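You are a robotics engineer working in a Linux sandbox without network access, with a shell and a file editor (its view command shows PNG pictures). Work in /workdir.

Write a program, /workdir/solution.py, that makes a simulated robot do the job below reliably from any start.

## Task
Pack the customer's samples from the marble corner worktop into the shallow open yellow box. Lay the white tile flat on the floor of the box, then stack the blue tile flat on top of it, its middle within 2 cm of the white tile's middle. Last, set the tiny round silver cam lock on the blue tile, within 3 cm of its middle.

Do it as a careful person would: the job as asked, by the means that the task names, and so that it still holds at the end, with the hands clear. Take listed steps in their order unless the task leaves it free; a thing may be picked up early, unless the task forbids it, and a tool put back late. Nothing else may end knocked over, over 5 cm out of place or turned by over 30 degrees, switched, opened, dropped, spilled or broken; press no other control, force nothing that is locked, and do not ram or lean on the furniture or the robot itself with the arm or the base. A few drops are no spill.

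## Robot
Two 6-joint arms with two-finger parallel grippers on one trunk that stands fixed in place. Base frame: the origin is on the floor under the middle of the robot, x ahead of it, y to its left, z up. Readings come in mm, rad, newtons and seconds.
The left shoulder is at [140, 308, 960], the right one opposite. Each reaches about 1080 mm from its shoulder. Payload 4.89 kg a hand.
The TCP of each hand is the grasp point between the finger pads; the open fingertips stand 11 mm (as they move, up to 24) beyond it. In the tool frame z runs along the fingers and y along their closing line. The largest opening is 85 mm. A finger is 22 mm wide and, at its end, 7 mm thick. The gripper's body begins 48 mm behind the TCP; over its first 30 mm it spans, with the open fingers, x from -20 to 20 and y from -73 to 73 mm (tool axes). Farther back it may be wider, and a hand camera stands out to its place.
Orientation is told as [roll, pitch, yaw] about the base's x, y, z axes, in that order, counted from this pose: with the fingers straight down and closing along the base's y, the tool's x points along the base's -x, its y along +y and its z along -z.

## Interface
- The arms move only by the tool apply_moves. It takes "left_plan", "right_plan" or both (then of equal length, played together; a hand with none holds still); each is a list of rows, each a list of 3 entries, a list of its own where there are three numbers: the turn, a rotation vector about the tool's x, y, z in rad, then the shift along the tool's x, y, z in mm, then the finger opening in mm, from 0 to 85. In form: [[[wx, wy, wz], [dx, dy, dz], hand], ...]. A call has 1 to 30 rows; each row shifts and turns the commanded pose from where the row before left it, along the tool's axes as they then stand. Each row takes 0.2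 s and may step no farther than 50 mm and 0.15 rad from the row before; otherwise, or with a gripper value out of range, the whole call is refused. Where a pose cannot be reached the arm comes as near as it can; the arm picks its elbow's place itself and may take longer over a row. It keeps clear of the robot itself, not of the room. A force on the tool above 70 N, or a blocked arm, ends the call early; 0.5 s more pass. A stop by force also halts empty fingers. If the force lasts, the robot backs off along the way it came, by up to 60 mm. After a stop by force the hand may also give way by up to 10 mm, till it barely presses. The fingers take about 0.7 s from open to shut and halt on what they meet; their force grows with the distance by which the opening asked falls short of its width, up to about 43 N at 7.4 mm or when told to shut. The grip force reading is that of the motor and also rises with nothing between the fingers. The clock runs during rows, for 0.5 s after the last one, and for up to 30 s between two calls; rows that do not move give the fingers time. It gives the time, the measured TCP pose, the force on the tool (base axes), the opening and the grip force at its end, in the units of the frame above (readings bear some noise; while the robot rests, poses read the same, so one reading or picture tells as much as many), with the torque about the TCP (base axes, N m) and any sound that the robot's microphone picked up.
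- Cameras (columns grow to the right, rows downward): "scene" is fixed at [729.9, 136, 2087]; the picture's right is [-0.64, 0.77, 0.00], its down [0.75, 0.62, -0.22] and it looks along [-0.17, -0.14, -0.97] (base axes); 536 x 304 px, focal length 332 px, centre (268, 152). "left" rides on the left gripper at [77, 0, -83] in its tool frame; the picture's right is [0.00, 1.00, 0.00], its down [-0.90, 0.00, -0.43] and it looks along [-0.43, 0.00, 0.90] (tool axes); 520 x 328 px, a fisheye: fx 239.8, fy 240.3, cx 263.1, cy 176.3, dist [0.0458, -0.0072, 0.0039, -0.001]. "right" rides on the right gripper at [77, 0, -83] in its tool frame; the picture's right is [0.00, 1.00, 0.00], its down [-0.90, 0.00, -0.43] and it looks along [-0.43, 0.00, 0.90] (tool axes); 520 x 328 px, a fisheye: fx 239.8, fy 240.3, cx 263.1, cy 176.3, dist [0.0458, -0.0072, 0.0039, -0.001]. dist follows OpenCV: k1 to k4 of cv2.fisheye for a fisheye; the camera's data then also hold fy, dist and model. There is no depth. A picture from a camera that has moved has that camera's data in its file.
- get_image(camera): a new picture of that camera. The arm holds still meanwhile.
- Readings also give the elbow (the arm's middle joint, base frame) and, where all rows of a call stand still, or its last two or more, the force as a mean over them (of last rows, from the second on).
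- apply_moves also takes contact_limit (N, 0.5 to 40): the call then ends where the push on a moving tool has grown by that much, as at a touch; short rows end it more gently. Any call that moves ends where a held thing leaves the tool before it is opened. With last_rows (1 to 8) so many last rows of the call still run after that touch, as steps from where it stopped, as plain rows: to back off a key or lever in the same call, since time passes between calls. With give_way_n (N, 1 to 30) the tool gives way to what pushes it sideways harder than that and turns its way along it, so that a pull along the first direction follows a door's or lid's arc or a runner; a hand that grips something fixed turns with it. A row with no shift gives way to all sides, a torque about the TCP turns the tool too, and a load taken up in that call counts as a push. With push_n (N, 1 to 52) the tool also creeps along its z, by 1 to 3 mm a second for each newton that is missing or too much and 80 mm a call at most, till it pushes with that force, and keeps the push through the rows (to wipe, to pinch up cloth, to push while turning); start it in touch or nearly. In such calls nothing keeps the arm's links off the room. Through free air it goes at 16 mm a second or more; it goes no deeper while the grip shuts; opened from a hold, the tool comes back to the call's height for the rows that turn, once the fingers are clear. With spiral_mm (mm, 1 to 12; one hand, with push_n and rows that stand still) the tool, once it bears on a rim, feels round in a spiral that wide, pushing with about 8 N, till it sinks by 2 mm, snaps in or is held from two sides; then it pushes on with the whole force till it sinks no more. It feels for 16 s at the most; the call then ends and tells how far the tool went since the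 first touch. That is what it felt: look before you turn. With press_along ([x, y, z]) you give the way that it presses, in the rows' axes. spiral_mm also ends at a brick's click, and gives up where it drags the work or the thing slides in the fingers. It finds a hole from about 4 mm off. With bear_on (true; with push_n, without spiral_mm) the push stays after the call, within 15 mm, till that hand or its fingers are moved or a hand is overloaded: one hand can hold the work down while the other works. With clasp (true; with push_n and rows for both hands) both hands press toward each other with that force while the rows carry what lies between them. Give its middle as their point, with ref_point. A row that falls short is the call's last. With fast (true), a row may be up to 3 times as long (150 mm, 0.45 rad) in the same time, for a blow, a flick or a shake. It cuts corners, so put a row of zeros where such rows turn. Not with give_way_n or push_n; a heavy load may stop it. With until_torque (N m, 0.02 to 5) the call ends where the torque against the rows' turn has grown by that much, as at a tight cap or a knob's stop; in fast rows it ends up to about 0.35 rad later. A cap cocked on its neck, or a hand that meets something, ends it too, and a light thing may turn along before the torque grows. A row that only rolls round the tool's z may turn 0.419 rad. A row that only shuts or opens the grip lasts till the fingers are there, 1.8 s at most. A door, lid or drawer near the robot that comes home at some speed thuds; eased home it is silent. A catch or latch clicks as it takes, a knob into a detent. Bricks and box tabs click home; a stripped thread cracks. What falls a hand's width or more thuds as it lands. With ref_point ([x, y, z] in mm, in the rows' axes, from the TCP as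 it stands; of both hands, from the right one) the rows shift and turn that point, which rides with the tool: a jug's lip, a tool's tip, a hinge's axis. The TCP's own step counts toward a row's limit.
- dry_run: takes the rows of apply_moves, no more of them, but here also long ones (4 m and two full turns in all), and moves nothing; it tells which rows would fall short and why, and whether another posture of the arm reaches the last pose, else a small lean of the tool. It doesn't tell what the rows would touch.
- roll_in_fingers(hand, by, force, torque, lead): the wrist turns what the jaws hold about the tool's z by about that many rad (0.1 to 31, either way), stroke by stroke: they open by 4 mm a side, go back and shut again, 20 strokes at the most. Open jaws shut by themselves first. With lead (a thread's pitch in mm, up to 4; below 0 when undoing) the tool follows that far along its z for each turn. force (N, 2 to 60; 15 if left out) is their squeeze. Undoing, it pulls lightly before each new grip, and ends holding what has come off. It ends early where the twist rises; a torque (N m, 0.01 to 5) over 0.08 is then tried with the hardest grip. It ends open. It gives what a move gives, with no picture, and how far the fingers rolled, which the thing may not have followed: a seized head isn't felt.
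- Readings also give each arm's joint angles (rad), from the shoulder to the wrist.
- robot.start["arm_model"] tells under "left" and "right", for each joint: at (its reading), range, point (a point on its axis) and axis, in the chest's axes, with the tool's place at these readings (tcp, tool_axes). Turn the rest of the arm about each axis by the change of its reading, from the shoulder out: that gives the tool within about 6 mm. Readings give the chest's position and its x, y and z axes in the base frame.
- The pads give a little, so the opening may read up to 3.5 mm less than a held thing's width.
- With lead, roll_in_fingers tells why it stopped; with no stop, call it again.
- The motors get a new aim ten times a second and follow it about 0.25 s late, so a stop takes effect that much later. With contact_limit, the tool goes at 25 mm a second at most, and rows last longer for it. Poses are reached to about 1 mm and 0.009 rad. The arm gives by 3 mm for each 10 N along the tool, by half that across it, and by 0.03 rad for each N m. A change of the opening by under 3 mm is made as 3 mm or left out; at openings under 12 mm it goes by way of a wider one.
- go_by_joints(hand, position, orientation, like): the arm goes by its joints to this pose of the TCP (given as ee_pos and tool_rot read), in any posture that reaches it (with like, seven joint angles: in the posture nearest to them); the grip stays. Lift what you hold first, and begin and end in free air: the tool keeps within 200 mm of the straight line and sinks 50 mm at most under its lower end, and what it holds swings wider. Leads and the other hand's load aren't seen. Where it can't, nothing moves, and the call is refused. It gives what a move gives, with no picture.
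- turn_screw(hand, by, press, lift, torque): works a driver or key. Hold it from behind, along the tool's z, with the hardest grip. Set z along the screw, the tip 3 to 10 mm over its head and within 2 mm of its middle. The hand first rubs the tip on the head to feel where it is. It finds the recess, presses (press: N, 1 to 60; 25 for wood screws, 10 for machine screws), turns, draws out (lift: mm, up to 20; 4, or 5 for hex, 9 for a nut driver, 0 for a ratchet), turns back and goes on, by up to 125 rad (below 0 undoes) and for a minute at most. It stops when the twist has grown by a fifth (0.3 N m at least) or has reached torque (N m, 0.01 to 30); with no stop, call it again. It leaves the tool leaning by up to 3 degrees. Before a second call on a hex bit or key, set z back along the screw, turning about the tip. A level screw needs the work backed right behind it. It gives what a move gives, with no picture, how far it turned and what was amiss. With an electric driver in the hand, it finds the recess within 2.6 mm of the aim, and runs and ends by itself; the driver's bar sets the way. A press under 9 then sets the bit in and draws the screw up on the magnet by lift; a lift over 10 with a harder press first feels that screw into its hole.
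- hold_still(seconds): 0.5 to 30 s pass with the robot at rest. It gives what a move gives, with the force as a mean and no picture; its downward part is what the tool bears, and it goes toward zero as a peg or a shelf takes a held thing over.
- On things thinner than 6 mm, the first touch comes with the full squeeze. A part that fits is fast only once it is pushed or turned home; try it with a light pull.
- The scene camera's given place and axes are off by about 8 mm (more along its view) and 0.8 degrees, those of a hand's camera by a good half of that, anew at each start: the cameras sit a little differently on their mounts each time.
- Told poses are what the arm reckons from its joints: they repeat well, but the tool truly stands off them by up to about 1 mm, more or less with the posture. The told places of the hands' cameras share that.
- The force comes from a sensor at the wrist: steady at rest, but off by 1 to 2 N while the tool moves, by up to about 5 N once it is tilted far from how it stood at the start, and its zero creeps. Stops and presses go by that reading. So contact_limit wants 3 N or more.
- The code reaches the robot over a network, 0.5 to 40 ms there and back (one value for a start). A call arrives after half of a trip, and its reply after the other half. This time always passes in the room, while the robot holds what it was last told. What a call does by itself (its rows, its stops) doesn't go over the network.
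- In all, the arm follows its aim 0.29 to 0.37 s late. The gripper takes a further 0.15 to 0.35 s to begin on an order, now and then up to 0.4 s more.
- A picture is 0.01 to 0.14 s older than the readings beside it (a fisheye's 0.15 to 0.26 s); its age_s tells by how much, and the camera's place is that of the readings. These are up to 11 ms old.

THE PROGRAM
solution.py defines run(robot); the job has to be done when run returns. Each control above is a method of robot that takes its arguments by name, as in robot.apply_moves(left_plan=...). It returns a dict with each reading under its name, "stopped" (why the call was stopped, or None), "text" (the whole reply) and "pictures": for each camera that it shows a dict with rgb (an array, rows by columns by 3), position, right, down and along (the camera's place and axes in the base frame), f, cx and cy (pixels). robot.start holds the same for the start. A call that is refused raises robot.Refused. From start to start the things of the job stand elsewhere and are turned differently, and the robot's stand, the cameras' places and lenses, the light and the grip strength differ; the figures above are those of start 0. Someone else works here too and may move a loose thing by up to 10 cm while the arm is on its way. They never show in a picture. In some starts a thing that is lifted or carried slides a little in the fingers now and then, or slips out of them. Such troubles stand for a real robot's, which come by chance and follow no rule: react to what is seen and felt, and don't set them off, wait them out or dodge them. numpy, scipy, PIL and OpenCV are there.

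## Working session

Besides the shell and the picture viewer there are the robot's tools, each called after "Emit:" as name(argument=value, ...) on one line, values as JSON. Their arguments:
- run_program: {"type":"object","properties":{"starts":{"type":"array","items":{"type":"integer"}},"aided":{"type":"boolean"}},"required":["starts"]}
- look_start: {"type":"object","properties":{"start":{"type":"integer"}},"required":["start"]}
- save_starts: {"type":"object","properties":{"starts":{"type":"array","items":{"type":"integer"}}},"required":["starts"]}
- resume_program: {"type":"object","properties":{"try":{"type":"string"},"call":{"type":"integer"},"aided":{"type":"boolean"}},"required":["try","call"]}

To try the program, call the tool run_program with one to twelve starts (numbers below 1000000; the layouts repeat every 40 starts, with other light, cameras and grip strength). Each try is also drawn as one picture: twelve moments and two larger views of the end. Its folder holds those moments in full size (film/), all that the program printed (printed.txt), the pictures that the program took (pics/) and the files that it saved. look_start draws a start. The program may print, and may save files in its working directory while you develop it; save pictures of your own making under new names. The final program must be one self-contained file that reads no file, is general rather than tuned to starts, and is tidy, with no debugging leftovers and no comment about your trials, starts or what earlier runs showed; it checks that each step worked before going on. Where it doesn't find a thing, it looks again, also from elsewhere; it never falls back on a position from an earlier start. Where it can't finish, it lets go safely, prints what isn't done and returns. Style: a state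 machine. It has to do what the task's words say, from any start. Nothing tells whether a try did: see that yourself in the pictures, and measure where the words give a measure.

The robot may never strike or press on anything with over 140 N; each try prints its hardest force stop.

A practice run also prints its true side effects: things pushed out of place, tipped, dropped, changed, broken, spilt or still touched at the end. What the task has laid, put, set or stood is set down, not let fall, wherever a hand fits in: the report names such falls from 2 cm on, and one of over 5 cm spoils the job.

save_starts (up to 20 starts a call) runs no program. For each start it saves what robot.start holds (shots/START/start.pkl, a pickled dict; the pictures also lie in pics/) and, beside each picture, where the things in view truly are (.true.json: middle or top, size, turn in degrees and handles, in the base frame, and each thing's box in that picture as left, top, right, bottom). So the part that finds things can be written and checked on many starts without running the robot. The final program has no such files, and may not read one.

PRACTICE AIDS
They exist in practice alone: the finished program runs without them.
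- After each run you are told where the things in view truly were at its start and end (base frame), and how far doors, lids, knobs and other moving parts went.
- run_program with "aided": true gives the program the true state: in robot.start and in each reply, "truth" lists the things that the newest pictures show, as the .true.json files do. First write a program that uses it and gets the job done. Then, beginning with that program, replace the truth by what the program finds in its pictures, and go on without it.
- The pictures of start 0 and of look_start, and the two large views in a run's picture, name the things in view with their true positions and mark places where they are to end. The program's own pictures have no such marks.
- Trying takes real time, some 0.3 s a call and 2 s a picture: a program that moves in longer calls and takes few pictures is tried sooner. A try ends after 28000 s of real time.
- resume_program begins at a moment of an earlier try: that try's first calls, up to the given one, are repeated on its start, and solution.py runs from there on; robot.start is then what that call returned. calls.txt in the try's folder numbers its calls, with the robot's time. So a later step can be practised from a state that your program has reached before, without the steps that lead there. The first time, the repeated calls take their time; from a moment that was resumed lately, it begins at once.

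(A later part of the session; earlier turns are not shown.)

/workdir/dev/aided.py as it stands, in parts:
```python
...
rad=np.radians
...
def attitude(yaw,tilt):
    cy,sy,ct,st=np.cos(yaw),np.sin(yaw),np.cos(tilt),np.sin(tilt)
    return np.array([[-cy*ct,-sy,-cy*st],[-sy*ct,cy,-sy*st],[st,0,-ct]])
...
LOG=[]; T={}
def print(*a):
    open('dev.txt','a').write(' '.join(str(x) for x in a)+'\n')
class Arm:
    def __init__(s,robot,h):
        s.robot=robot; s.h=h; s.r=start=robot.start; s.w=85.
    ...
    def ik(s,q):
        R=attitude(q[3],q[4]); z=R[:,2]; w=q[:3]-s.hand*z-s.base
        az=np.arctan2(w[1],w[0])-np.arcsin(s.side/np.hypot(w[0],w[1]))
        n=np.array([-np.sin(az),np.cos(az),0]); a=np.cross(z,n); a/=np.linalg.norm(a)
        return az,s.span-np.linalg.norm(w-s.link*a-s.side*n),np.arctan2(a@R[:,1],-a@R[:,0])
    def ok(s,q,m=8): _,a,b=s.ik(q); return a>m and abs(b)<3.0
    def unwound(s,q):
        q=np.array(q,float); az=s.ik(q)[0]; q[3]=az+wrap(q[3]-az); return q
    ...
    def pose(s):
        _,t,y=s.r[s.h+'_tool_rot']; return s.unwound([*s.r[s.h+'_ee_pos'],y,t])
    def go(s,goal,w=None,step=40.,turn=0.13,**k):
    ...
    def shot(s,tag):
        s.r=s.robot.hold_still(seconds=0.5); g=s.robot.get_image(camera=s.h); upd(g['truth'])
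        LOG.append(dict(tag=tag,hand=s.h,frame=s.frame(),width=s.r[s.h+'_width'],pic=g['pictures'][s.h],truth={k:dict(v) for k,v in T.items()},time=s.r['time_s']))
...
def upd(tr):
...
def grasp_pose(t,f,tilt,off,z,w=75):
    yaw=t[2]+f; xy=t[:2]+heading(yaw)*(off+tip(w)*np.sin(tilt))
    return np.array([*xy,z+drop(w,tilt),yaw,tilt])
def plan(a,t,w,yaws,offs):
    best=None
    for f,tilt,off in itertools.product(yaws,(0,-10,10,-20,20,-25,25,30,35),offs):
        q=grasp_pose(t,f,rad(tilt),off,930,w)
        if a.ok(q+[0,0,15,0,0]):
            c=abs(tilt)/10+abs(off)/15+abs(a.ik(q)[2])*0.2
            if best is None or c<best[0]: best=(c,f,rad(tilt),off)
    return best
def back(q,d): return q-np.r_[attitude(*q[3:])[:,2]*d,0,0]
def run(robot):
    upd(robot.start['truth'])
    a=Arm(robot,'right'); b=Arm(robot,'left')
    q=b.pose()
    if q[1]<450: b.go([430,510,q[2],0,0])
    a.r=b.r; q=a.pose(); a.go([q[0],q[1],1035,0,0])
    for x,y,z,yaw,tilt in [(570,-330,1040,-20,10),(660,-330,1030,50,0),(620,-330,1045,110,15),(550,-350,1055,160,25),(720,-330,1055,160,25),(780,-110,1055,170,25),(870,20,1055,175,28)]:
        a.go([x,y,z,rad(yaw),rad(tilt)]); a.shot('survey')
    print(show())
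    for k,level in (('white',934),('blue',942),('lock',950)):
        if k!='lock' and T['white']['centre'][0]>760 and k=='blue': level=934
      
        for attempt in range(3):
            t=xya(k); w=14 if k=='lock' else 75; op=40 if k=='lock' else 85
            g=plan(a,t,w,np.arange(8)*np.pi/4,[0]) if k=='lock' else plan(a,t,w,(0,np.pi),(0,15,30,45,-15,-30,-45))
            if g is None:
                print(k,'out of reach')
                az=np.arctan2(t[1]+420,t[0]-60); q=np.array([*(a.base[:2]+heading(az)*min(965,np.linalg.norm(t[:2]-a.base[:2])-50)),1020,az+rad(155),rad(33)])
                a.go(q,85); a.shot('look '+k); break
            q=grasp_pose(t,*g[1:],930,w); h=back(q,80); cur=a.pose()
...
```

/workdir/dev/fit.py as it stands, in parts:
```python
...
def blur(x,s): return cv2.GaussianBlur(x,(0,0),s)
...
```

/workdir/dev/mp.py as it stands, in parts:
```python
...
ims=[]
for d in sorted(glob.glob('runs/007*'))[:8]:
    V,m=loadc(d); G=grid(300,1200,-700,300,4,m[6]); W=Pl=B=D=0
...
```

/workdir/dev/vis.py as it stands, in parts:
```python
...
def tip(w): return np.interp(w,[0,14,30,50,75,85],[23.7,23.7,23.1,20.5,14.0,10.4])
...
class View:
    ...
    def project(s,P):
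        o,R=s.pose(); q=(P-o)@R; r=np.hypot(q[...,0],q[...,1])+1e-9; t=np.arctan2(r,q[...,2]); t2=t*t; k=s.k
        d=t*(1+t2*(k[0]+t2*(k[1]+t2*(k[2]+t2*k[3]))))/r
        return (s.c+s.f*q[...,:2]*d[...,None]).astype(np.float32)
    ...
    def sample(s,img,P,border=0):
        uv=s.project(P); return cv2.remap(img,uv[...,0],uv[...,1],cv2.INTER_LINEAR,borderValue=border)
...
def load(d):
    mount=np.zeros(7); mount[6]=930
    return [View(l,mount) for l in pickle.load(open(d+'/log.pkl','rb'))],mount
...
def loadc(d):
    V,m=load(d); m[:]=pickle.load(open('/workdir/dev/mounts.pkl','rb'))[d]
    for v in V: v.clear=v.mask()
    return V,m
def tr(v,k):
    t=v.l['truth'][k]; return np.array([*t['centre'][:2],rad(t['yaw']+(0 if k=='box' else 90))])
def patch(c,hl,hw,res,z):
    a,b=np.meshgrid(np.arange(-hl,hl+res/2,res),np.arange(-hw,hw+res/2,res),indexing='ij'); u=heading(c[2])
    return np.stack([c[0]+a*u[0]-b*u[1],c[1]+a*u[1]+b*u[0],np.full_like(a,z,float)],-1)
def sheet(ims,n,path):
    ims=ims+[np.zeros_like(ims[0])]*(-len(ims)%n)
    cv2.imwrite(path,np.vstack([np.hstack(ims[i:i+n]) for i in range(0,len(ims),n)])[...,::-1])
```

View /workdir/runs/007_start47/film.png

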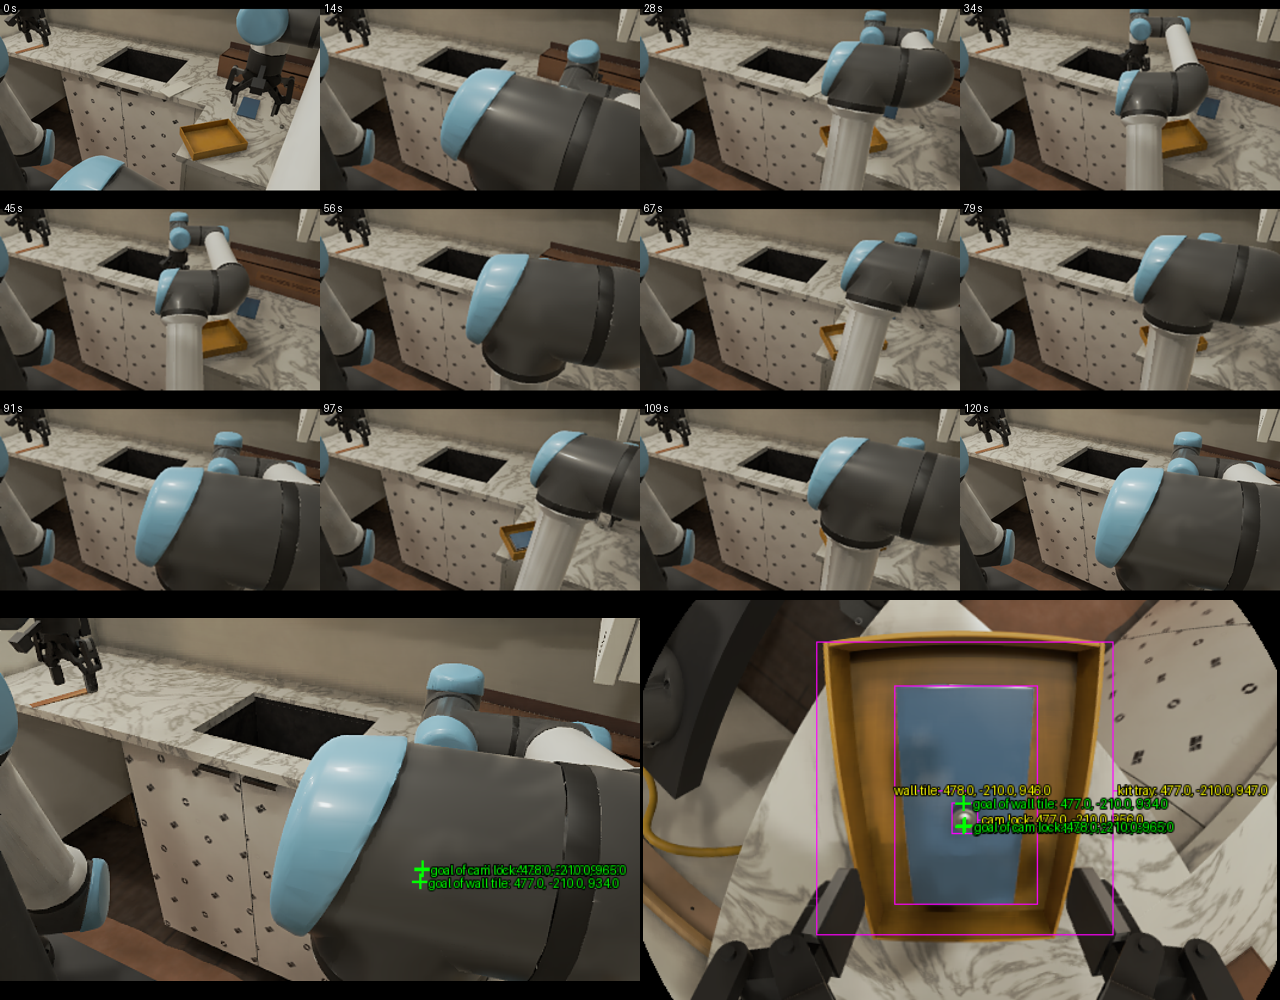

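```bash
cd /workdir && cat runs/007_start47/printed.txt | tail -20; python3 - <<'E'
import pickle,numpy as np
s=pickle.load(open('shots/7/start.pkl','rb'))
print(s.keys()); 
for h in('left','right'):
    m=s['arm_model'][h]
    for k,v in m.items(): print(h,k,np.round(np.array(v),3).tolist())
print(s['right_joint angles'], s['right_elbow'])
E
```

```text
dict_keys(['stopped', 'text', 'time_s', 'left_ee_pos', 'left_tool_rot', 'left_force', 'left_ft_torque', 'left_width', 'left_grasp_force', 'left_joint angles', 'left_elbow', 'right_ee_pos', 'right_tool_rot', 'right_force', 'right_ft_torque', 'right_width', 'right_grasp_force', 'right_joint angles', 'right_elbow', 'chest position', 'chest axes', 'pictures', 'arm_model'])
left at [0.566, 0.202, 0.0, 1.26, 1.463, 1.571, 0.564]
left range [[-2.967, 2.967], [-1.658, 1.955], [0.0, 0.0], [0.035, 2.862], [-1.152, 4.765], [-2.967, 2.967], [-3.054, 3.054]]
left point [[60.0, 420.0, 0.0], [-14.0, 303.5, 0.0], [-14.0, 303.5, 0.0], [128.3, 368.3, 416.3], [457.3, 159.5, 458.8], [389.3, 52.2, 458.8], [473.8, -1.4, 358.9]]
left axis [[0.0, 0.0, -1.0], [0.536, 0.844, 0.0], [0.0, 0.0, 0.0], [0.536, 0.844, 0.0], [-0.536, -0.844, 0.0], [0.844, -0.536, 0.0], [-0.001, 0.0, 1.0]]Traceback (most recent call last):
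    return bound(*args, **kwds)
numpy._core._exceptions._UFuncOutputCastingError: Cannot cast ufunc 'multiply' output from dtype('float64') to dtype('bool') with casting rule 'same_kind'

During handling of the above exception, another exception occurred:

Traceback (most recent call last):
  File "<stdin>", line 6, in <module>
numpy._core._exceptions._UFuncOutputCastingError: Cannot cast ufunc 'multiply' output from dtype('float64') to dtype('bool') with casting rule 'same_kind'
```

```bash
cd /workdir && cat dev/kin.py && python3 - <<'E'
import sys; sys.path.insert(0,'dev')
import pickle,numpy as np
np.set_printoptions(suppress=True,linewidth=200,precision=1)
import aided
from aided import Arm,attitude,rad,grasp_pose,plan,back
class R: pass
r=R(); r.start=pickle.load(open('shots/7/start.pkl','rb'))
a=Arm(r,'right')
import builtins
P=builtins.print
P(a.base,a.span,a.link,a.hand,a.side)
t=np.array([752,53,rad(157)]); g=plan(a,t,75,(0,np.pi),(0,15,30,45,-15,-30,-45)); q=grasp_pose(t,*g[1:],930,75); h=back(q,80)
cur=a.unwound([870,20,1055,rad(175),rad(28)]); mid=(cur+a.unwound(h))/2; mid[2]=1030; P(mid,a.ik(mid))
if not a.ok(mid): mid[:2]=720,-200; mid[4]=0
b=a.unwound(mid); n=int(np.ceil(max(np.linalg.norm(b[:3]-cur[:3])/40,np.linalg.norm(b[3:]-cur[3:])/.13))); P(n)
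for i in range(n+1):
    q=cur+(b-cur)*i/n; z=attitude(*q[3:])[:,2]; az,m,ro=a.ik(q); nn=np.array([-np.sin(az),np.cos(az),0]); aa=np.cross(z,nn); aa/=np.linalg.norm(aa)
    w=q[:3]-a.hand*z; P(i,q[:3],np.degrees(q[3:]),'wrist',w,'w1',w-a.link*aa-a.side*nn,round(m),round(ro,2))
E
```

```text
import numpy as np
from scipy.spatial.transform import Rotation as Rot
def wrap(a,period=2*np.pi): return (a+period/2)%period-period/2
def attitude(yaw,tilt):
    cy,sy,ct,st=np.cos(yaw),np.sin(yaw),np.cos(tilt),np.sin(tilt)
    return np.array([[-cy*ct,-sy,-cy*st],[-sy*ct,cy,-sy*st],[st,0,-ct]])
class Kin:
    def __init__(s,start,h):
        m=start['arm_model'][h]; pt=np.array(m['point'])+start['chest position']; ax=np.array(m['axis'])
        tcp=np.array(m['tcp'])+start['chest position']; z=np.array(m['tool_axes'])[2]
        n=ax[1]; flat=lambda v:np.linalg.norm(v-n*(v@n))
        s.base=pt[0]; s.upper=flat(pt[3]-pt[1]); s.fore=flat(pt[4]-pt[3]); s.link=abs((pt[6]-pt[5])@ax[5]); s.hand=(tcp-pt[5])@z; s.side=(pt[5]-pt[0])@n
    def ik(s,p,R):
        z=R[:,2]; w=p-s.hand*z-s.base
        az=np.arctan2(w[1],w[0])-np.arcsin(s.side/np.hypot(w[0],w[1]))
        n=np.array([-np.sin(az),np.cos(az),0]); a=np.cross(z,n); a/=np.linalg.norm(a)
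        w1=w-s.link*a-s.side*n; d=np.linalg.norm(w1)
        roll=np.arctan2(a@R[:,1],-a@R[:,0])
        return az,s.upper+s.fore-d,roll
[  60.  -420.2  959.9] 816.9752242694371 100.02564999999998 242.06919000000013 134.00661999999997
[ 811.    36.5 1030.     1.3    0.2] (np.float64(0.4451445115058391), np.float64(-56.90385243164815), np.float64(-0.8664646006276688))
14
0 [ 870.   20. 1055.] [175.  28.] wrist [ 756.8   29.9 1268.7] w1 [ 727.3 -129.2 1226.4] 42 -2.69
1 [ 859.3    4.3 1053.2] [167.9  26. ] wrist [ 755.5   26.5 1270.8] w1 [ 723.4 -133.4 1233.9] 44 -2.57
2 [ 848.6  -11.4 1051.4] [160.9  24. ] wrist [ 755.6   20.9 1272.6] w1 [ 720.5 -139.6 1241.2] 46 -2.45
3 [ 837.9  -27.1 1049.6] [153.8  22. ] wrist [ 756.5   12.9 1274.1] w1 [ 718.4 -147.9 1248.3] 48 -2.33
4 [ 827.1  -42.9 1047.9] [146.7  20. ] wrist [ 757.9    2.6 1275.3] w1 [ 716.7 -158.2 1254.9] 51 -2.21
5 [ 816.4  -58.6 1046.1] [139.6  18. ] wrist [ 759.4  -10.1 1276.3] w1 [ 714.8 -170.6 1260.8] 54 -2.09
6 [ 805.7  -74.3 1044.3] [132.6  16. ] wrist [ 760.6  -25.1 1277. ] w1 [ 712.5 -184.9 1266. ] 59 -1.98
7 [ 795.   -90.  1042.5] [125.5  14. ] wrist [ 761.   -42.3 1277.4] w1 [ 709.3 -201.2 1270.2] 65 -1.87
8 [ 784.3 -105.7 1040.7] [118.4  12. ] wrist [ 760.3  -61.5 1277.5] w1 [ 704.8 -219.1 1273.4] 72 -1.77
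9 [ 773.6 -121.4 1038.9] [111.4  10. ] wrist [ 758.3  -82.3 1277.3] w1 [ 698.7 -238.5 1275.6] 82 -1.67
10 [ 762.9 -137.1 1037.1] [104.3   8. ] wrist [ 754.5 -104.5 1276.9] w1 [ 690.8 -259.1 1276.9] 93 -1.57
11 [ 752.1 -152.9 1035.4] [97.2  6. ] wrist [ 749.  -127.8 1276.1] w1 [ 680.8 -280.5 1277.1] 106 -1.47
12 [ 741.4 -168.6 1033.6] [90.1  4. ] wrist [ 741.4 -151.7 1275.1] w1 [ 668.7 -302.3 1276.4] 121 -1.38
13 [ 730.7 -184.3 1031.8] [83.1  2. ] wrist [ 731.7 -175.9 1273.7] w1 [ 654.4 -324.1 1274.7] 138 -1.29
14 [ 720. -200. 1030.] [76. -0.] wrist [ 720.  -200.  1272.1] w1 [ 637.9 -345.7 1272.1] 156 -1.2
```

View /workdir/runs/007_start47/film/02_28s.png

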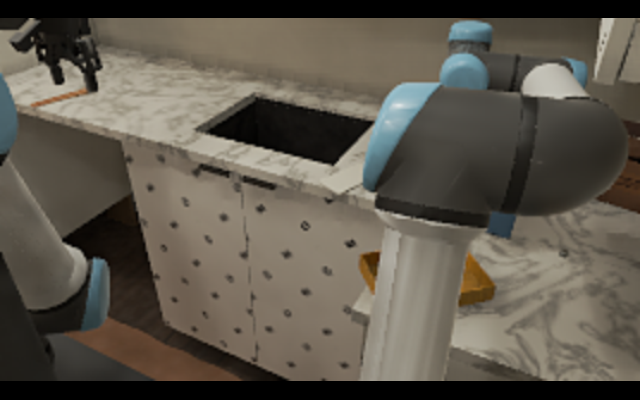

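```bash
cd /workdir && python3 - <<'E'
src=open('dev/aided.py').read()
head=src[:src.index('def run(robot):')].replace("def print(*a):\n    open('dev.txt','a').write(' '.join(str(x) for x in a)+'\\n')\n","")
open('solution.py','w').write(head+'''
def run(robot):
    import pickle
    st=pickle.load(open('/workdir/shots/7/start.pkl','rb')); r0=robot.start
    robot.start=dict(st); a=Arm(robot,'right'); a.r=r0
    np.set_printoptions(suppress=True,precision=2,linewidth=200)
    q0=a.pose(); g=a.unwound([720,-200,1030,1.327,0])
    s=a.go(g); print(s,a.pose()-g,a.r['right_force'],a.r['right_joint angles'],a.r['right_elbow'])
    for d in ([0,0,-10,0,0],[0,0,0,0,0],[0,-20,0,0,0],[0,-40,0,0,0],[0,-60,0,0,0]):
        s=a.go(g+d,step=10); print(d,s,a.pose()-g-d,a.r['right_force'],a.r['right_elbow'])
        if s: break
''')
E
```

```text
(no output)
```

Emit:
resume_program(try="007_start47", call=23)

```text
start 47: the program ran to its end; ended at 29 s after 2 calls; force stops 0; side effects: unit wall d door is still touched; picture: runs/008_start47/film.png
truly, at the start (base frame, mm): wall tile middle [752.0, 53.0, 934.0], turned 67.0 degrees; kit tray top [477.0, -210.0, 934.0], turned 132.0 degrees; wall tile middle [755.0, -292.0, 934.0], turned -90.0 degrees; cam lock middle [677.0, -431.0, 936.0], turned 37.0 degrees; kit tray middle [477.0, -210.0, 947.0], turned 132.0 degrees; left base top drawer middle [498.0, -343.0, 787.0], slid to 0.0 (shut 0.0, open 380.0)
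truly, at the end (base frame, mm): wall tile middle [752.0, 53.0, 934.0], turned 67.0 degrees; kit tray top [477.0, -210.0, 934.0], turned 132.0 degrees; wall tile middle [755.0, -292.0, 934.0], turned -90.0 degrees; cam lock middle [677.0, -431.0, 936.0], turned 37.0 degrees; kit tray middle [477.0, -210.0, 947.0], turned 132.0 degrees; faucet carton middle [1004.0, -390.0, 1005.0], turned 171.0 degrees; left base top drawer middle [498.0, -343.0, 787.0], slid to 0.0 (shut 0.0, open 380.0)
truly, parts that move: left base top drawer slides from 0 (shut) to 380 (open) mm: 0 at the start, 0 to 0 on the way, 0 at the end
STOP 28.3 stopped in row 14 (right hand): the arm was blocked; the commanded pose is now the measured one 85.2 
stops so far: 1
stopped in row 14 (right hand): the arm was blocked; the commanded pose is now the measured one
stopped in row 14 (right hand): the arm was blocked; the commanded pose is now the measured one [12.   16.9  -0.3   0.13  0.03] [0.4, 0.2, 0.4] [0.161, 0.531, 0.0, 1.18, 1.702, 1.604, -1.299] [271.0, -378.9, 1327.0]
STOP 29.4 stopped in row 3 (right hand): the arm was blocked (forearm on something outside); the commanded pose is now the measured one 85.2 , 1.0]]
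hardest press of base, trunk or arm so far: 92 N
stops so far: 2
stopped in row 3 (right hand): the arm was blocked (forearm on something outside); the commanded pose is now the measured one
[0, 0, -10, 0, 0] stopped in row 3 (right hand): the arm was blocked (forearm on something outside); the commanded pose is now the measured one [ 6.   11.4   0.3   0.08  0.03] [0.2, 0.0, 0.6] [267.0, -381.1, 1328.9]
```

```bash
cd /workdir && python3 - <<'E'
src=open('dev/aided.py').read()
head=src[:src.index('def run(robot):')].replace("def print(*a):\n    open('dev.txt','a').write(' '.join(str(x) for x in a)+'\\n')\n","").replace("upd(g['truth'])","pass")
open('solution.py','w').write(head+'''
def run(robot):
    a=Arm(robot,'right'); b=Arm(robot,'left')
    q=a.pose(); a.go([q[0],q[1],1060,0,0]); a.go([300,-600,1060,0,0]); b.r=a.r
    b.go([480,400,1200,rad(120),rad(30)])
    for x,y,z,yaw,tilt in [(640,250,1250,115,105),(680,50,1150,120,110),(560,-50,1150,140,110),(480,-100,1280,150,100)]:
        q=np.array([x,y,z,rad(yaw),rad(tilt)]); print(b.ik(q)); b.go(q); b.shot('room')
    pickle.dump(LOG,open('log.pkl','wb'))
''')
E
```

```text
(no output)
```

Emit:
run_program(starts=[47,45], aided=true)

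```text
start 47: the program crashed; ended at 11 s after 7 calls; force stops 0; side effects: none; picture: runs/009_start47/film.png
truly, at the start (base frame, mm): wall tile middle [752.0, 53.0, 934.0], turned 67.0 degrees; kit tray top [477.0, -210.0, 934.0], turned 132.0 degrees; wall tile middle [755.0, -292.0, 934.0], turned -90.0 degrees; cam lock middle [677.0, -431.0, 936.0], turned 37.0 degrees; kit tray middle [477.0, -210.0, 947.0], turned 132.0 degrees; left base top drawer middle [498.0, -343.0, 787.0], slid to 0.0 (shut 0.0, open 380.0)
truly, at the end (base frame, mm): wall tile middle [752.0, 53.0, 934.0], turned 67.0 degrees; kit tray top [477.0, -210.0, 934.0], turned 132.0 degrees; wall tile middle [755.0, -292.0, 934.0], turned -90.0 degrees; cam lock middle [677.0, -431.0, 936.0], turned 37.0 degrees; left base top drawer middle [498.0, -343.0, 787.0], slid to 0.0 (shut 0.0, open 380.0); kit tray middle [477.0, -210.0, 947.0], turned 132.0 degrees
truly, parts that move: left base top drawer slides from 0 (shut) to 380 (open) mm: 0 at the start, 0 to 0 on the way, 0 at the end
(np.float64(0.36741626203097594), np.float64(220.49594141150192), np.float64(1.8314237898596273))
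short [ 640.    250.   1250.      2.01    1.83] [-34.1   32.8   -9.7   -0.19  -0.29]
(np.float64(-0.07654534497144982), np.float64(244.12774742702857), np.float64(2.6781251549044467))
Traceback (most recent call last):
  File "solution.py", line 83, in run
    q=np.array([x,y,z,rad(yaw),rad(tilt)]); print(b.ik(q)); b.go(q); b.shot('room')
                                                            ~~~~^^^
  File "solution.py", line 40, in go
    s.r=s.robot.apply_moves(**{s.h+'_plan':rows[i:i+30]},**k)
        ~~~~~~~~~~~~~~~~~~~^^^^^^^^^^^^^^^^^^^^^^^^^^^^^^^^^^
Refused: row 1 steps farther than a row can; nothing moved

start 45: the program crashed; ended at 13 s after 10 calls; force stops 0; side effects: none; picture: runs/009_start45/film.png
truly, at the start (base frame, mm): wall tile middle [1025.0, 45.0, 934.0], turned 62.0 degrees; kit tray top [529.0, -309.0, 934.0], turned 57.0 degrees; wall tile middle [750.0, -206.0, 934.0], turned -90.0 degrees; cam lock middle [683.0, -459.0, 936.0], turned -153.0 degrees; kit tray middle [529.0, -309.0, 947.0], turned 57.0 degrees; left base top drawer middle [498.0, -343.0, 787.0], slid to 0.0 (shut 0.0, open 380.0)
truly, at the end (base frame, mm): wall tile middle [1025.0, 45.0, 934.0], turned 62.0 degrees; kit tray top [529.0, -309.0, 934.0], turned 57.0 degrees; wall tile middle [750.0, -206.0, 934.0], turned -90.0 degrees; kit tray middle [529.0, -309.0, 947.0], turned 57.0 degrees; left base top drawer middle [498.0, -343.0, 787.0], slid to 0.0 (shut 0.0, open 380.0)
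truly, parts that move: left base top drawer slides from 0 (shut) to 380 (open) mm: 0 at the start, 0 to 0 on the way, 0 at the end
(np.float64(0.367673499198339), np.float64(220.53694462877104), np.float64(1.8304912624486585))
short [ 640.    250.   1250.      2.01    1.83] [-34.1   32.8  -10.9   -0.05  -0.29]
(np.float64(-0.0763433463397532), np.float64(244.22018974892796), np.float64(2.6779518029070966))
short [ 680.     50.   1150.      2.09    1.92] [-7.000e+01  2.183e+02  8.410e+01  1.900e-01 -3.600e-01]
(np.float64(-0.48642358575472955), np.float64(342.4317094803224), np.float64(3.0682146523647877))
Traceback (most recent call last):
  File "solution.py", line 83, in run
    q=np.array([x,y,z,rad(yaw),rad(tilt)]); print(b.ik(q)); b.go(q); b.shot('room')
                                                            ~~~~^^^
  File "solution.py", line 40, in go
    s.r=s.robot.apply_moves(**{s.h+'_plan':rows[i:i+30]},**k)
        ~~~~~~~~~~~~~~~~~~~^^^^^^^^^^^^^^^^^^^^^^^^^^^^^^^^^^
Refused: row 1 steps farther than a row can; nothing moved
```

```bash
cd /workdir && python3 - <<'E'
s=open('solution.py').read()
s=s.replace("b.go([480,400,1200,rad(120),rad(30)])","b.go([520,400,1250,rad(-30),rad(-30)])").replace("[(640,250,1250,115,105),(680,50,1150,120,110),(560,-50,1150,140,110),(480,-100,1280,150,100)]","[(680,220,1260,-75,-62),(720,20,1150,-80,-68),(600,-50,1150,-55,-68),(520,-80,1290,-45,-60)]")
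open('solution.py','w').write(s)
E
```

```text
(no output)
```

Emit:
run_program(starts=[47], aided=true)

```text
start 47: the program ran to its end; ended at 17 s after 15 calls; force stops 0; side effects: none; picture: runs/010_start47/film.png
truly, at the start (base frame, mm): wall tile middle [752.0, 53.0, 934.0], turned 67.0 degrees; kit tray top [477.0, -210.0, 934.0], turned 132.0 degrees; wall tile middle [755.0, -292.0, 934.0], turned -90.0 degrees; cam lock middle [677.0, -431.0, 936.0], turned 37.0 degrees; kit tray middle [477.0, -210.0, 947.0], turned 132.0 degrees; left base top drawer middle [498.0, -343.0, 787.0], slid to 0.0 (shut 0.0, open 380.0)
truly, at the end (base frame, mm): wall tile middle [752.0, 53.0, 934.0], turned 67.0 degrees; kit tray top [477.0, -210.0, 934.0], turned 132.0 degrees; wall tile middle [755.0, -292.0, 934.0], turned -90.0 degrees; cam lock middle [677.0, -431.0, 936.0], turned 37.0 degrees; kit tray middle [477.0, -210.0, 947.0], turned 132.0 degrees; left base top drawer middle [498.0, -343.0, 787.0], slid to 0.0 (shut 0.0, open 380.0)
truly, parts that move: left base top drawer slides from 0 (shut) to 380 (open) mm: 0 at the start, 0 to 0 on the way, 0 at the end
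(np.float64(0.25052790802681724), np.float64(208.2230587542714), np.float64(1.5467910562451537))
(np.float64(-0.07209122890722028), np.float64(224.21745033695174), np.float64(0.9790858113978165))
(np.float64(-0.33746692810629675), np.float64(338.71561338519325), np.float64(0.26262197983247343))
(np.float64(-0.5567297285252669), np.float64(275.75162200369937), np.float64(0.11584855589793007))
```

```bash
cd /workdir && python3 - <<'E'
import sys; sys.path.insert(0,'dev')
from vis import *
V,m=load('runs/010_start47')
ims=[cv2.resize(v.rgb[::-1,::-1].copy(),None,fx=1.6,fy=1.6,interpolation=cv2.INTER_CUBIC) for v in V]
sheet(ims,2,'dev/o.png')
for v in V: print(v.pose()[0].round())
E
```

```text
[ 652.  325. 1230.]
[ 701.  124. 1108.]
[ 539.   36. 1109.]
[ 442.   -2. 1263.]
```

View /workdir/dev/o.png

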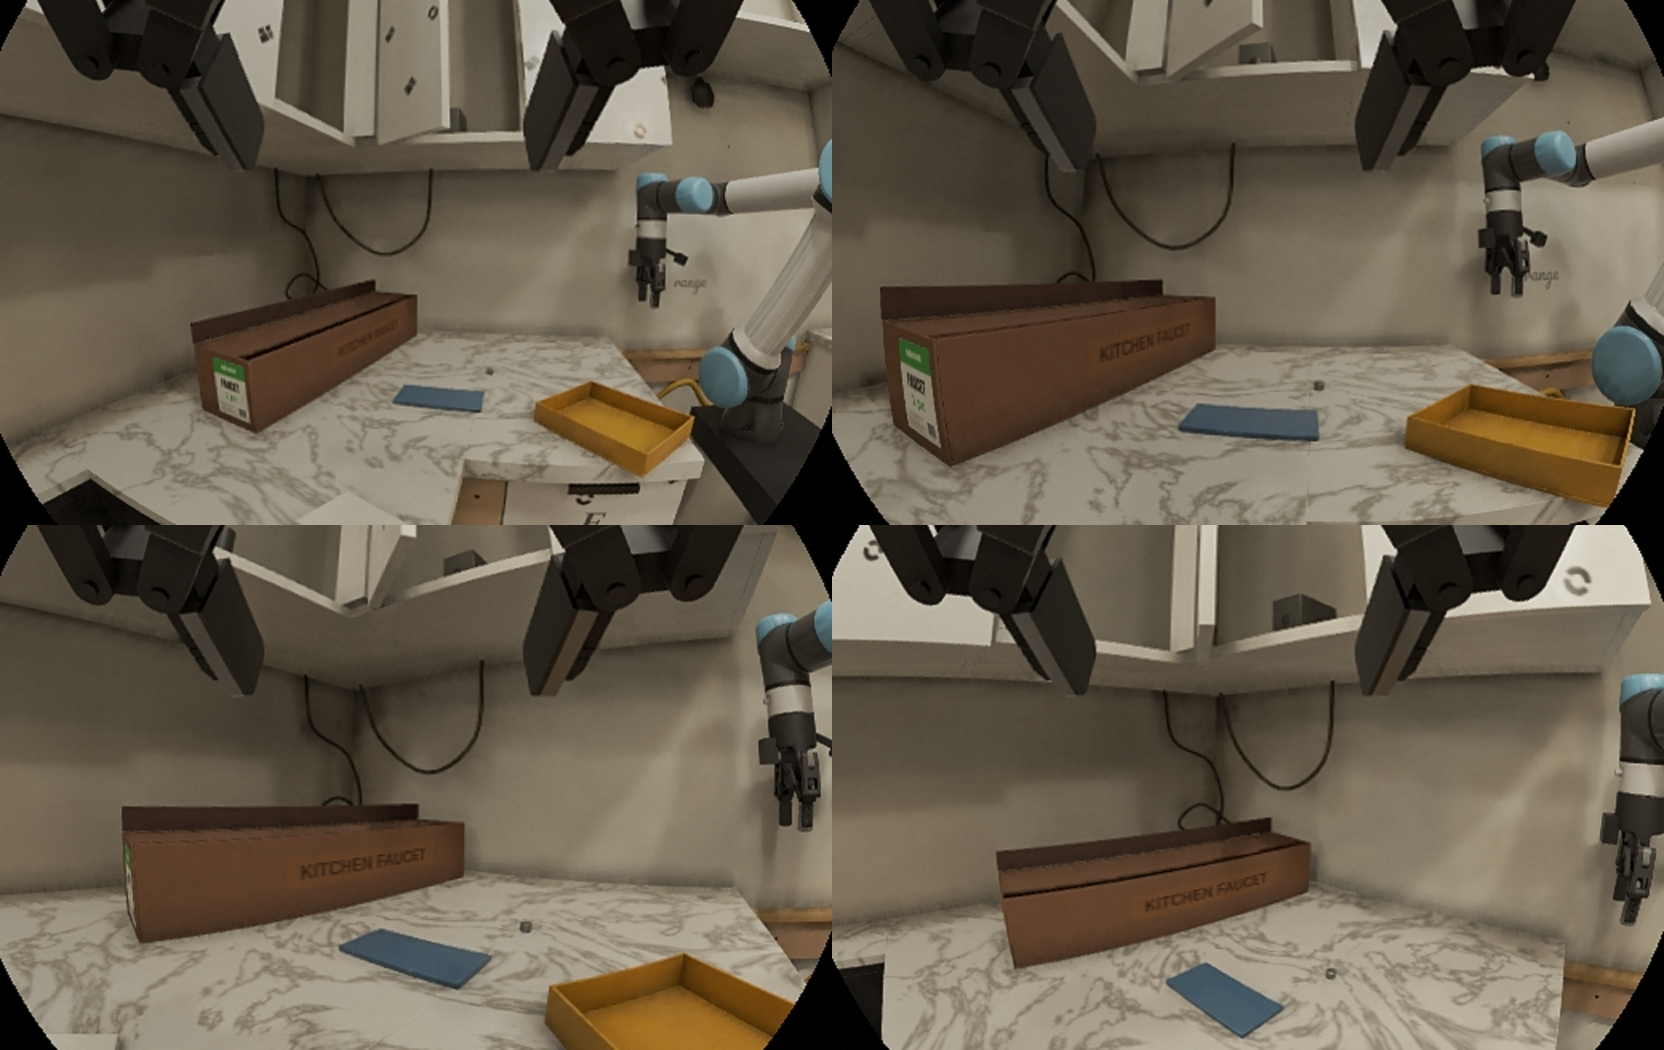

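```bash
cd /workdir && python3 - <<'E'
import sys; sys.path.insert(0,'dev')
from vis import *
V,m=load('runs/010_start47')
def tri(obs):
    f=lambda P:np.concatenate([V[i].project(P).astype(float)-(np.array([519,327])-(np.array([u,v])+.5)/1.6+.5) for i,u,v in obs])
    r=least_squares(f,[700.,-300,1350],diff_step=1e-3); return r.x.round(),np.abs(r.fun).max().round(1)
print('door free',tri([(0,447,131),(1,426,30)]))
print('door hinge',tri([(0,380,146),(1,340,78),(2,372,81)]))
print('cab near corner',tri([(0,672,145),(3,818,80)]))
print('closed door',tri([(0,524,143),(1,526,68),(2,552,39)]))
print('cap',tri([(0,652,174),(1,667,137),(2,776,89),(3,810,150)]))
print('corner',tri([(0,352,143),(1,304,82),(2,338,88)]))
print('back wall corner',tri([(1,252,152),(2,356,163),(3,387,168)]))
print('carton near',tri([(0,254,431),(1,120,464),(2,142,417),(3,184,443)]))
print('carton near top',tri([(0,246,358),(1,100,340),(2,130,307),(3,170,373)]))
print('carton far',tri([(0,416,334),(1,383,350),(2,463,352),(3,477,367)]))
print('carton far top',tri([(0,416,295),(1,383,297),(2,463,297),(3,477,317)]))
print('leg far corner',tri([(0,612,338),(1,622,345),(2,735,362)]))
E
```

```text
door free (array([ 748., -261., 1375.]), np.float64(0.5))
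door hinge (array([ 892., -368., 1381.]), np.float64(0.7))
cab near corner (array([ 347., -362., 1376.]), np.float64(0.3))
closed door (array([ 623., -381., 1378.]), np.float64(2.5))
cap (array([ 313., -566., 1350.]), np.float64(0.8))
corner (array([ 948., -357., 1382.]), np.float64(1.8))
back wall corner (array([1288., -756., 1401.]), np.float64(2.5))
carton near (array([993., -81., 930.]), np.float64(1.1))
carton near top (array([ 989.,  -77., 1049.]), np.float64(5.1))
carton far (array([ 899., -674.,  923.]), np.float64(0.9))
carton far top (array([ 897., -665., 1040.]), np.float64(0.2))
leg far corner (array([ 365., -720.,  924.]), np.float64(1.9))
```

```bash
cd /workdir && grep -ho '"name": "left base top drawer", "[a-z]*": \[[0-9.]*' shots/*/pics/*.true.json | sort | uniq -c; python3 - <<'E'
import sys; sys.path.insert(0,'dev')
from vis import *
import pickle
for i in range(20):
    s=pickle.load(open(f'shots/{i}/start.pkl','rb')); print(i,np.round(s['right_ee_pos']),np.round(s['right_tool_rot'],2),np.round(s['right_elbow']),np.round(s['left_ee_pos']),np.round(s['left_tool_rot'],2))
def prisms(w):
    t=tip(w); g=w/2
    return ((11,[(g,t),(g+7,t),(g+12,t-14),(g+13,t-38),(g,t-38)]),
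            (15,[(g+2,t-36),(g+18,t-34),(g+26,t-42),(g+26,t-62),(g+2,t-62)]),
            (20,[(g+10,t-42),(g+27,t-42),(max(g+30,50),-48),(max(g+25,50),-65),(g+2,-65)]))
ims=[]
for d in ('runs/007_start18','runs/007_start42','runs/007_start50'):
  V,m=loadc(d)
  for tag in('look blue','over blue','close lock','over lock'):
    v=[v for v in V if v.l['tag']==tag][0]; hand=np.zeros(v.gray.shape,np.uint8)
    for side in(-1,1):
        for half,part in prisms(v.w):
            P=np.array([(x,side*y,z) for x in(-half,half) for y,z in part]); 
            P=np.concatenate([P,(P[:,None]+P[None]).reshape(-1,3)/2])
            cv2.fillConvexPoly(hand,cv2.convexHull(np.round(v.project(v.tcp+P@v.R.T)).astype(np.int32)),1)
    hand=cv2.dilate(hand,np.ones((5,5),np.uint8))
    im=v.rgb.copy(); cv2.drawContours(im,cv2.findContours(hand,cv2.RETR_LIST,cv2.CHAIN_APPROX_NONE)[0],-1,(255,0,0),1); ims.append(im[150:])
sheet([ims[j*4+i] for i in range(4) for j in range(3)],3,'dev/o.png')
E
```

```text
      9 "name": "left base top drawer", "centre": [498.0
      3 "name": "left base top drawer", "centre": [548.0
     15 "name": "left base top drawer", "centre": [598.0
0 [ 340. -329. 1177.] [0. 0. 0.] [-154. -378. 1325.] [ 418.  512. 1192.] [0. 0. 0.]
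1 [ 391. -269. 1180.] [0. 0. 0.] [ -89. -421. 1358.] [ 437.  512. 1178.] [0. 0. 0.]
2 [ 484. -281. 1214.] [ 0. -0.  0.] [ 1.000e+00 -4.140e+02  1.381e+03] [ 456.  132. 1215.] [0. 0. 0.]
3 [ 350. -320. 1238.] [ 0. -0. -0.] [-128. -390. 1340.] [ 424.  529. 1142.] [0. 0. 0.]
4 [ 335. -196. 1208.] [0. 0. 0.] [ -88. -458. 1357.] [ 527.  620. 1248.] [0. 0. 0.]
5 [ 359. -311. 1188.] [0. 0. 0.] [-131. -397. 1339.] [ 422.  515. 1241.] [ 0. -0. -0.]
6 [ 368. -301. 1200.] [ 0. -0.  0.] [-118. -404. 1346.] [ 426.  513. 1149.] [0. 0. 0.]
7 [ 369. -299. 1191.] [0. 0. 0.] [-118. -406. 1346.] [ 474.   -2. 1177.] [ 0.  0. -0.]
8 [ 367. -300. 1232.] [0. 0. 0.] [-109. -405. 1350.] [ 423.  533. 1194.] [0. 0. 0.]
9 [ 412. -236. 1186.] [-0. -0.  0.] [ -54. -429. 1370.] [ 524.  626. 1228.] [0. 0. 0.]
10 [ 383. -280. 1141.] [0. 0. 0.] [-106. -416. 1351.] [ 428.  526. 1175.] [ 0. -0.  0.]
11 [ 414. -230. 1242.] [0. 0. 0.] [ -38. -428. 1374.] [ 411.  551. 1150.] [-0.  0. -0.]
12 [ 378. -287. 1225.] [ 0. -0.  0.] [ -99. -413. 1354.] [ 429.  530. 1166.] [0. 0. 0.]
13 [ 469. -307. 1145.] [0. 0. 0.] [ -29. -408. 1376.] [ 423.  536. 1181.] [0. 0. 0.]
14 [ 369. -298. 1231.] [0. 0. 0.] [-108. -406. 1350.] [ 412.  543. 1228.] [ 0. -0.  0.]
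15 [ 348. -322. 1241.] [0. 0. 0.] [-129. -389. 1340.] [ 430.  501. 1218.] [0. 0. 0.]
16 [ 457. -324. 1197.] [0. 0. 0.] [ -40. -403. 1373.] [ 418.  534. 1235.] [0. 0. 0.]
17 [ 399. -257. 1152.] [0. 0. 0.] [ -79. -425. 1362.] [ 517.  630. 1227.] [0. 0. 0.]
18 [ 351. -319. 1151.] [0. 0. 0.] [-147. -389. 1330.] [ 422.  510. 1186.] [ 0. -0. -0.]
19 [ 412. -236. 1145.] [0. 0. 0.] [ -57. -429. 1368.] [ 536.  163. 1183.] [-0. -0.  0.]
```

View /workdir/dev/o.png

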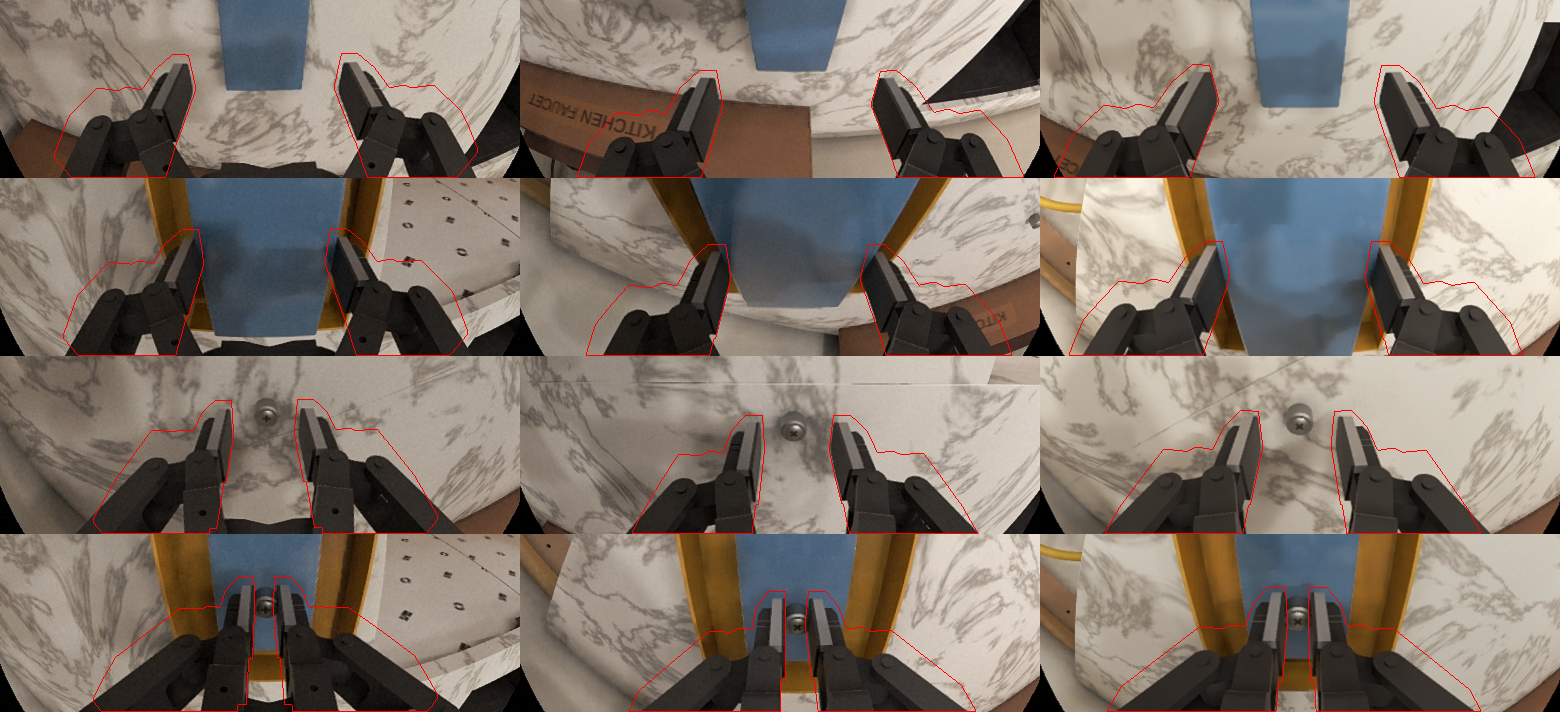

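```bash
cd /workdir && python3 - <<'E'
import sys; sys.path.insert(0,'dev')
from fit import *
np.set_printoptions(suppress=True,linewidth=220,precision=2)
for d in sorted(glob.glob('runs/007*'))+sorted(glob.glob('runs/006*')):
    V,m=load(d); out=[]; lv=[]; B=[];Y=[];Wp=[]
    for v in V:
        L=np.log(blur(v.rgb.astype(np.float32),0.7)+8); r,g,b=cv2.split(L); ok=v.clear>0
        p=ok&(L.max(2)-L.min(2)<0.38)&(g>np.log(80))
        lv.append(np.percentile(g[ok],85)); Wp.append([np.median((r-b)[p]),np.median((2*g-r-b)[p])])
        for k,acc,z in(('blue',B,938),('box',Y,934)):
            if k in v.l['truth'] and v.l['tag'] in('survey','look blue','placed blue') and (k=='blue' or v.l['tag']=='survey'):
                t=tr(v,k); P=patch(t,60,28,6,v.l['truth'][k]['centre'][2]+4) if k=='blue' else patch(t,92,62,6,950)
                s=v.sample(np.dstack([r-b,2*g-r-b,g,v.clear.astype(np.float32)]),P); acc.append(s[s[...,3]>.99][:,:3])
    w=np.median(Wp[:7],0); B=np.concatenate(B)[:,:2]-w; Y=np.concatenate(Y)[:,:2]-w
    print(d[5:],'f',int(V[0].f[0]),'lvl',np.exp(np.percentile(lv,[0,50,100])).round(),'white',w,'blue r-b',np.percentile(B[:,0],[5,50,95,99]),'box r-b',np.percentile(Y[:,0],[5,50]),'2g',np.percentile(Y[:,1],[5,25,50]))
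E
```

```text
007_start16 f 239 lvl [174. 190. 210.] white [0.15 0.02] blue r-b [-0.58 -0.52 -0.37 -0.29] box r-b [0.53 0.64] 2g [0.13 0.21 0.26]
007_start17 f 239 lvl [157. 183. 206.] white [0.14 0.02] blue r-b [-0.54 -0.5  -0.41 -0.35] box r-b [0.62 1.1 ] 2g [0.13 0.35 0.45]
007_start18 f 239 lvl [152. 180. 200.] white [0.16 0.01] blue r-b [-0.57 -0.48 -0.18  0.04] box r-b [0.14 0.62] 2g [0.03 0.18 0.24]
007_start19 f 239 lvl [162. 182. 197.] white [0.11 0.03] blue r-b [-0.55 -0.49  0.06  0.12] box r-b [0.51 0.97] 2g [0.1  0.27 0.41]
007_start40 f 239 lvl [171. 192. 206.] white [0.15 0.05] blue r-b [-0.58 -0.49 -0.38 -0.3 ] box r-b [0.51 0.73] 2g [0.11 0.2  0.27]
007_start41 f 239 lvl [167. 190. 216.] white [0.15 0.04] blue r-b [-0.56 -0.4  -0.22 -0.09] box r-b [0.52 0.96] 2g [0.12 0.3  0.4 ]
007_start42 f 239 lvl [172. 208. 228.] white [0.12 0.  ] blue r-b [-0.54 -0.49 -0.33 -0.19] box r-b [0.72 1.09] 2g [0.22 0.4  0.46]
007_start44 f 239 lvl [177. 199. 238.] white [0.15 0.06] blue r-b [-0.54 -0.49 -0.    0.13] box r-b [0.21 0.76] 2g [0.03 0.25 0.33]
007_start46 f 239 lvl [177. 195. 215.] white [0.15 0.03] blue r-b [-0.56 -0.46 -0.31  0.1 ] box r-b [0.91 1.12] 2g [0.33 0.44 0.5 ]
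007_start47 f 239 lvl [175. 199. 229.] white [0.15 0.05] blue r-b [-0.57 -0.52 -0.33 -0.21] box r-b [0.54 0.63] 2g [0.12 0.19 0.25]
007_start50 f 239 lvl [194. 217. 249.] white [0.14 0.03] blue r-b [-0.56 -0.5  -0.4  -0.35] box r-b [0.52 0.92] 2g [0.1  0.27 0.39]
007_start52 f 239 lvl [159. 184. 211.] white [ 0.08 -0.03] blue r-b [-0.55 -0.5  -0.05 -0.02] box r-b [0.77 1.07] 2g [0.24 0.39 0.45]
006_start10 f 239 lvl [190. 211. 222.] white [0.12 0.06] blue r-b [-0.58 -0.51 -0.44 -0.38] box r-b [0.5  0.93] 2g [0.09 0.25 0.38]
006_start11 f 239 lvl [183. 206. 224.] white [0.03 0.04] blue r-b [-0.58 -0.5  -0.32 -0.25] box r-b [0.6  1.03] 2g [0.15 0.35 0.45]
006_start12 f 239 lvl [164. 182. 193.] white [0.15 0.04] blue r-b [-0.54 -0.48 -0.37 -0.33] box r-b [0.77 1.1 ] 2g [0.23 0.4  0.48]
006_start13 f 239 lvl [171. 191. 218.] white [0.09 0.  ] blue r-b [-0.59 -0.51 -0.35 -0.25] box r-b [0.43 0.95] 2g [0.05 0.26 0.38]
006_start14 f 239 lvl [172. 187. 213.] white [0.14 0.02] blue r-b [-0.57 -0.5  -0.01  0.03] box r-b [0.58 1.05] 2g [0.12 0.33 0.43]
006_start15 f 239 lvl [144. 163. 190.] white [0.19 0.02] blue r-b [-0.6  -0.47 -0.2  -0.04] box r-b [0.56 1.09] 2g [0.11 0.32 0.49]
006_start4 f 239 lvl [175. 195. 211.] white [0.12 0.06] blue r-b [-0.56 -0.51 -0.37 -0.27] box r-b [0.49 0.76] 2g [0.08 0.21 0.27]
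006_start5 f 239 lvl [189. 204. 221.] white [0.18 0.02] blue r-b [-0.55 -0.47 -0.33  0.13] box r-b [0.52 0.69] 2g [0.11 0.22 0.29]
006_start6 f 239 lvl [203. 221. 250.] white [0.05 0.06] blue r-b [-0.53 -0.42 -0.24  0.11] box r-b [0.9  1.12] 2g [0.3  0.42 0.47]
006_start7 f 239 lvl [155. 174. 197.] white [0.19 0.05] blue r-b [-0.58 -0.51 -0.35 -0.23] box r-b [0.54 0.63] 2g [0.13 0.2  0.25]
006_start8 f 239 lvl [169. 183. 204.] white [0.19 0.06] blue r-b [-0.58 -0.48 -0.35  0.1 ] box r-b [0.56 0.98] 2g [0.14 0.29 0.42]
006_start9 f 239 lvl [179. 195. 228.] white [0.14 0.01] blue r-b [-0.58 -0.51 -0.38 -0.08] box r-b [0.69 1.09] 2g [0.19 0.39 0.47]
```

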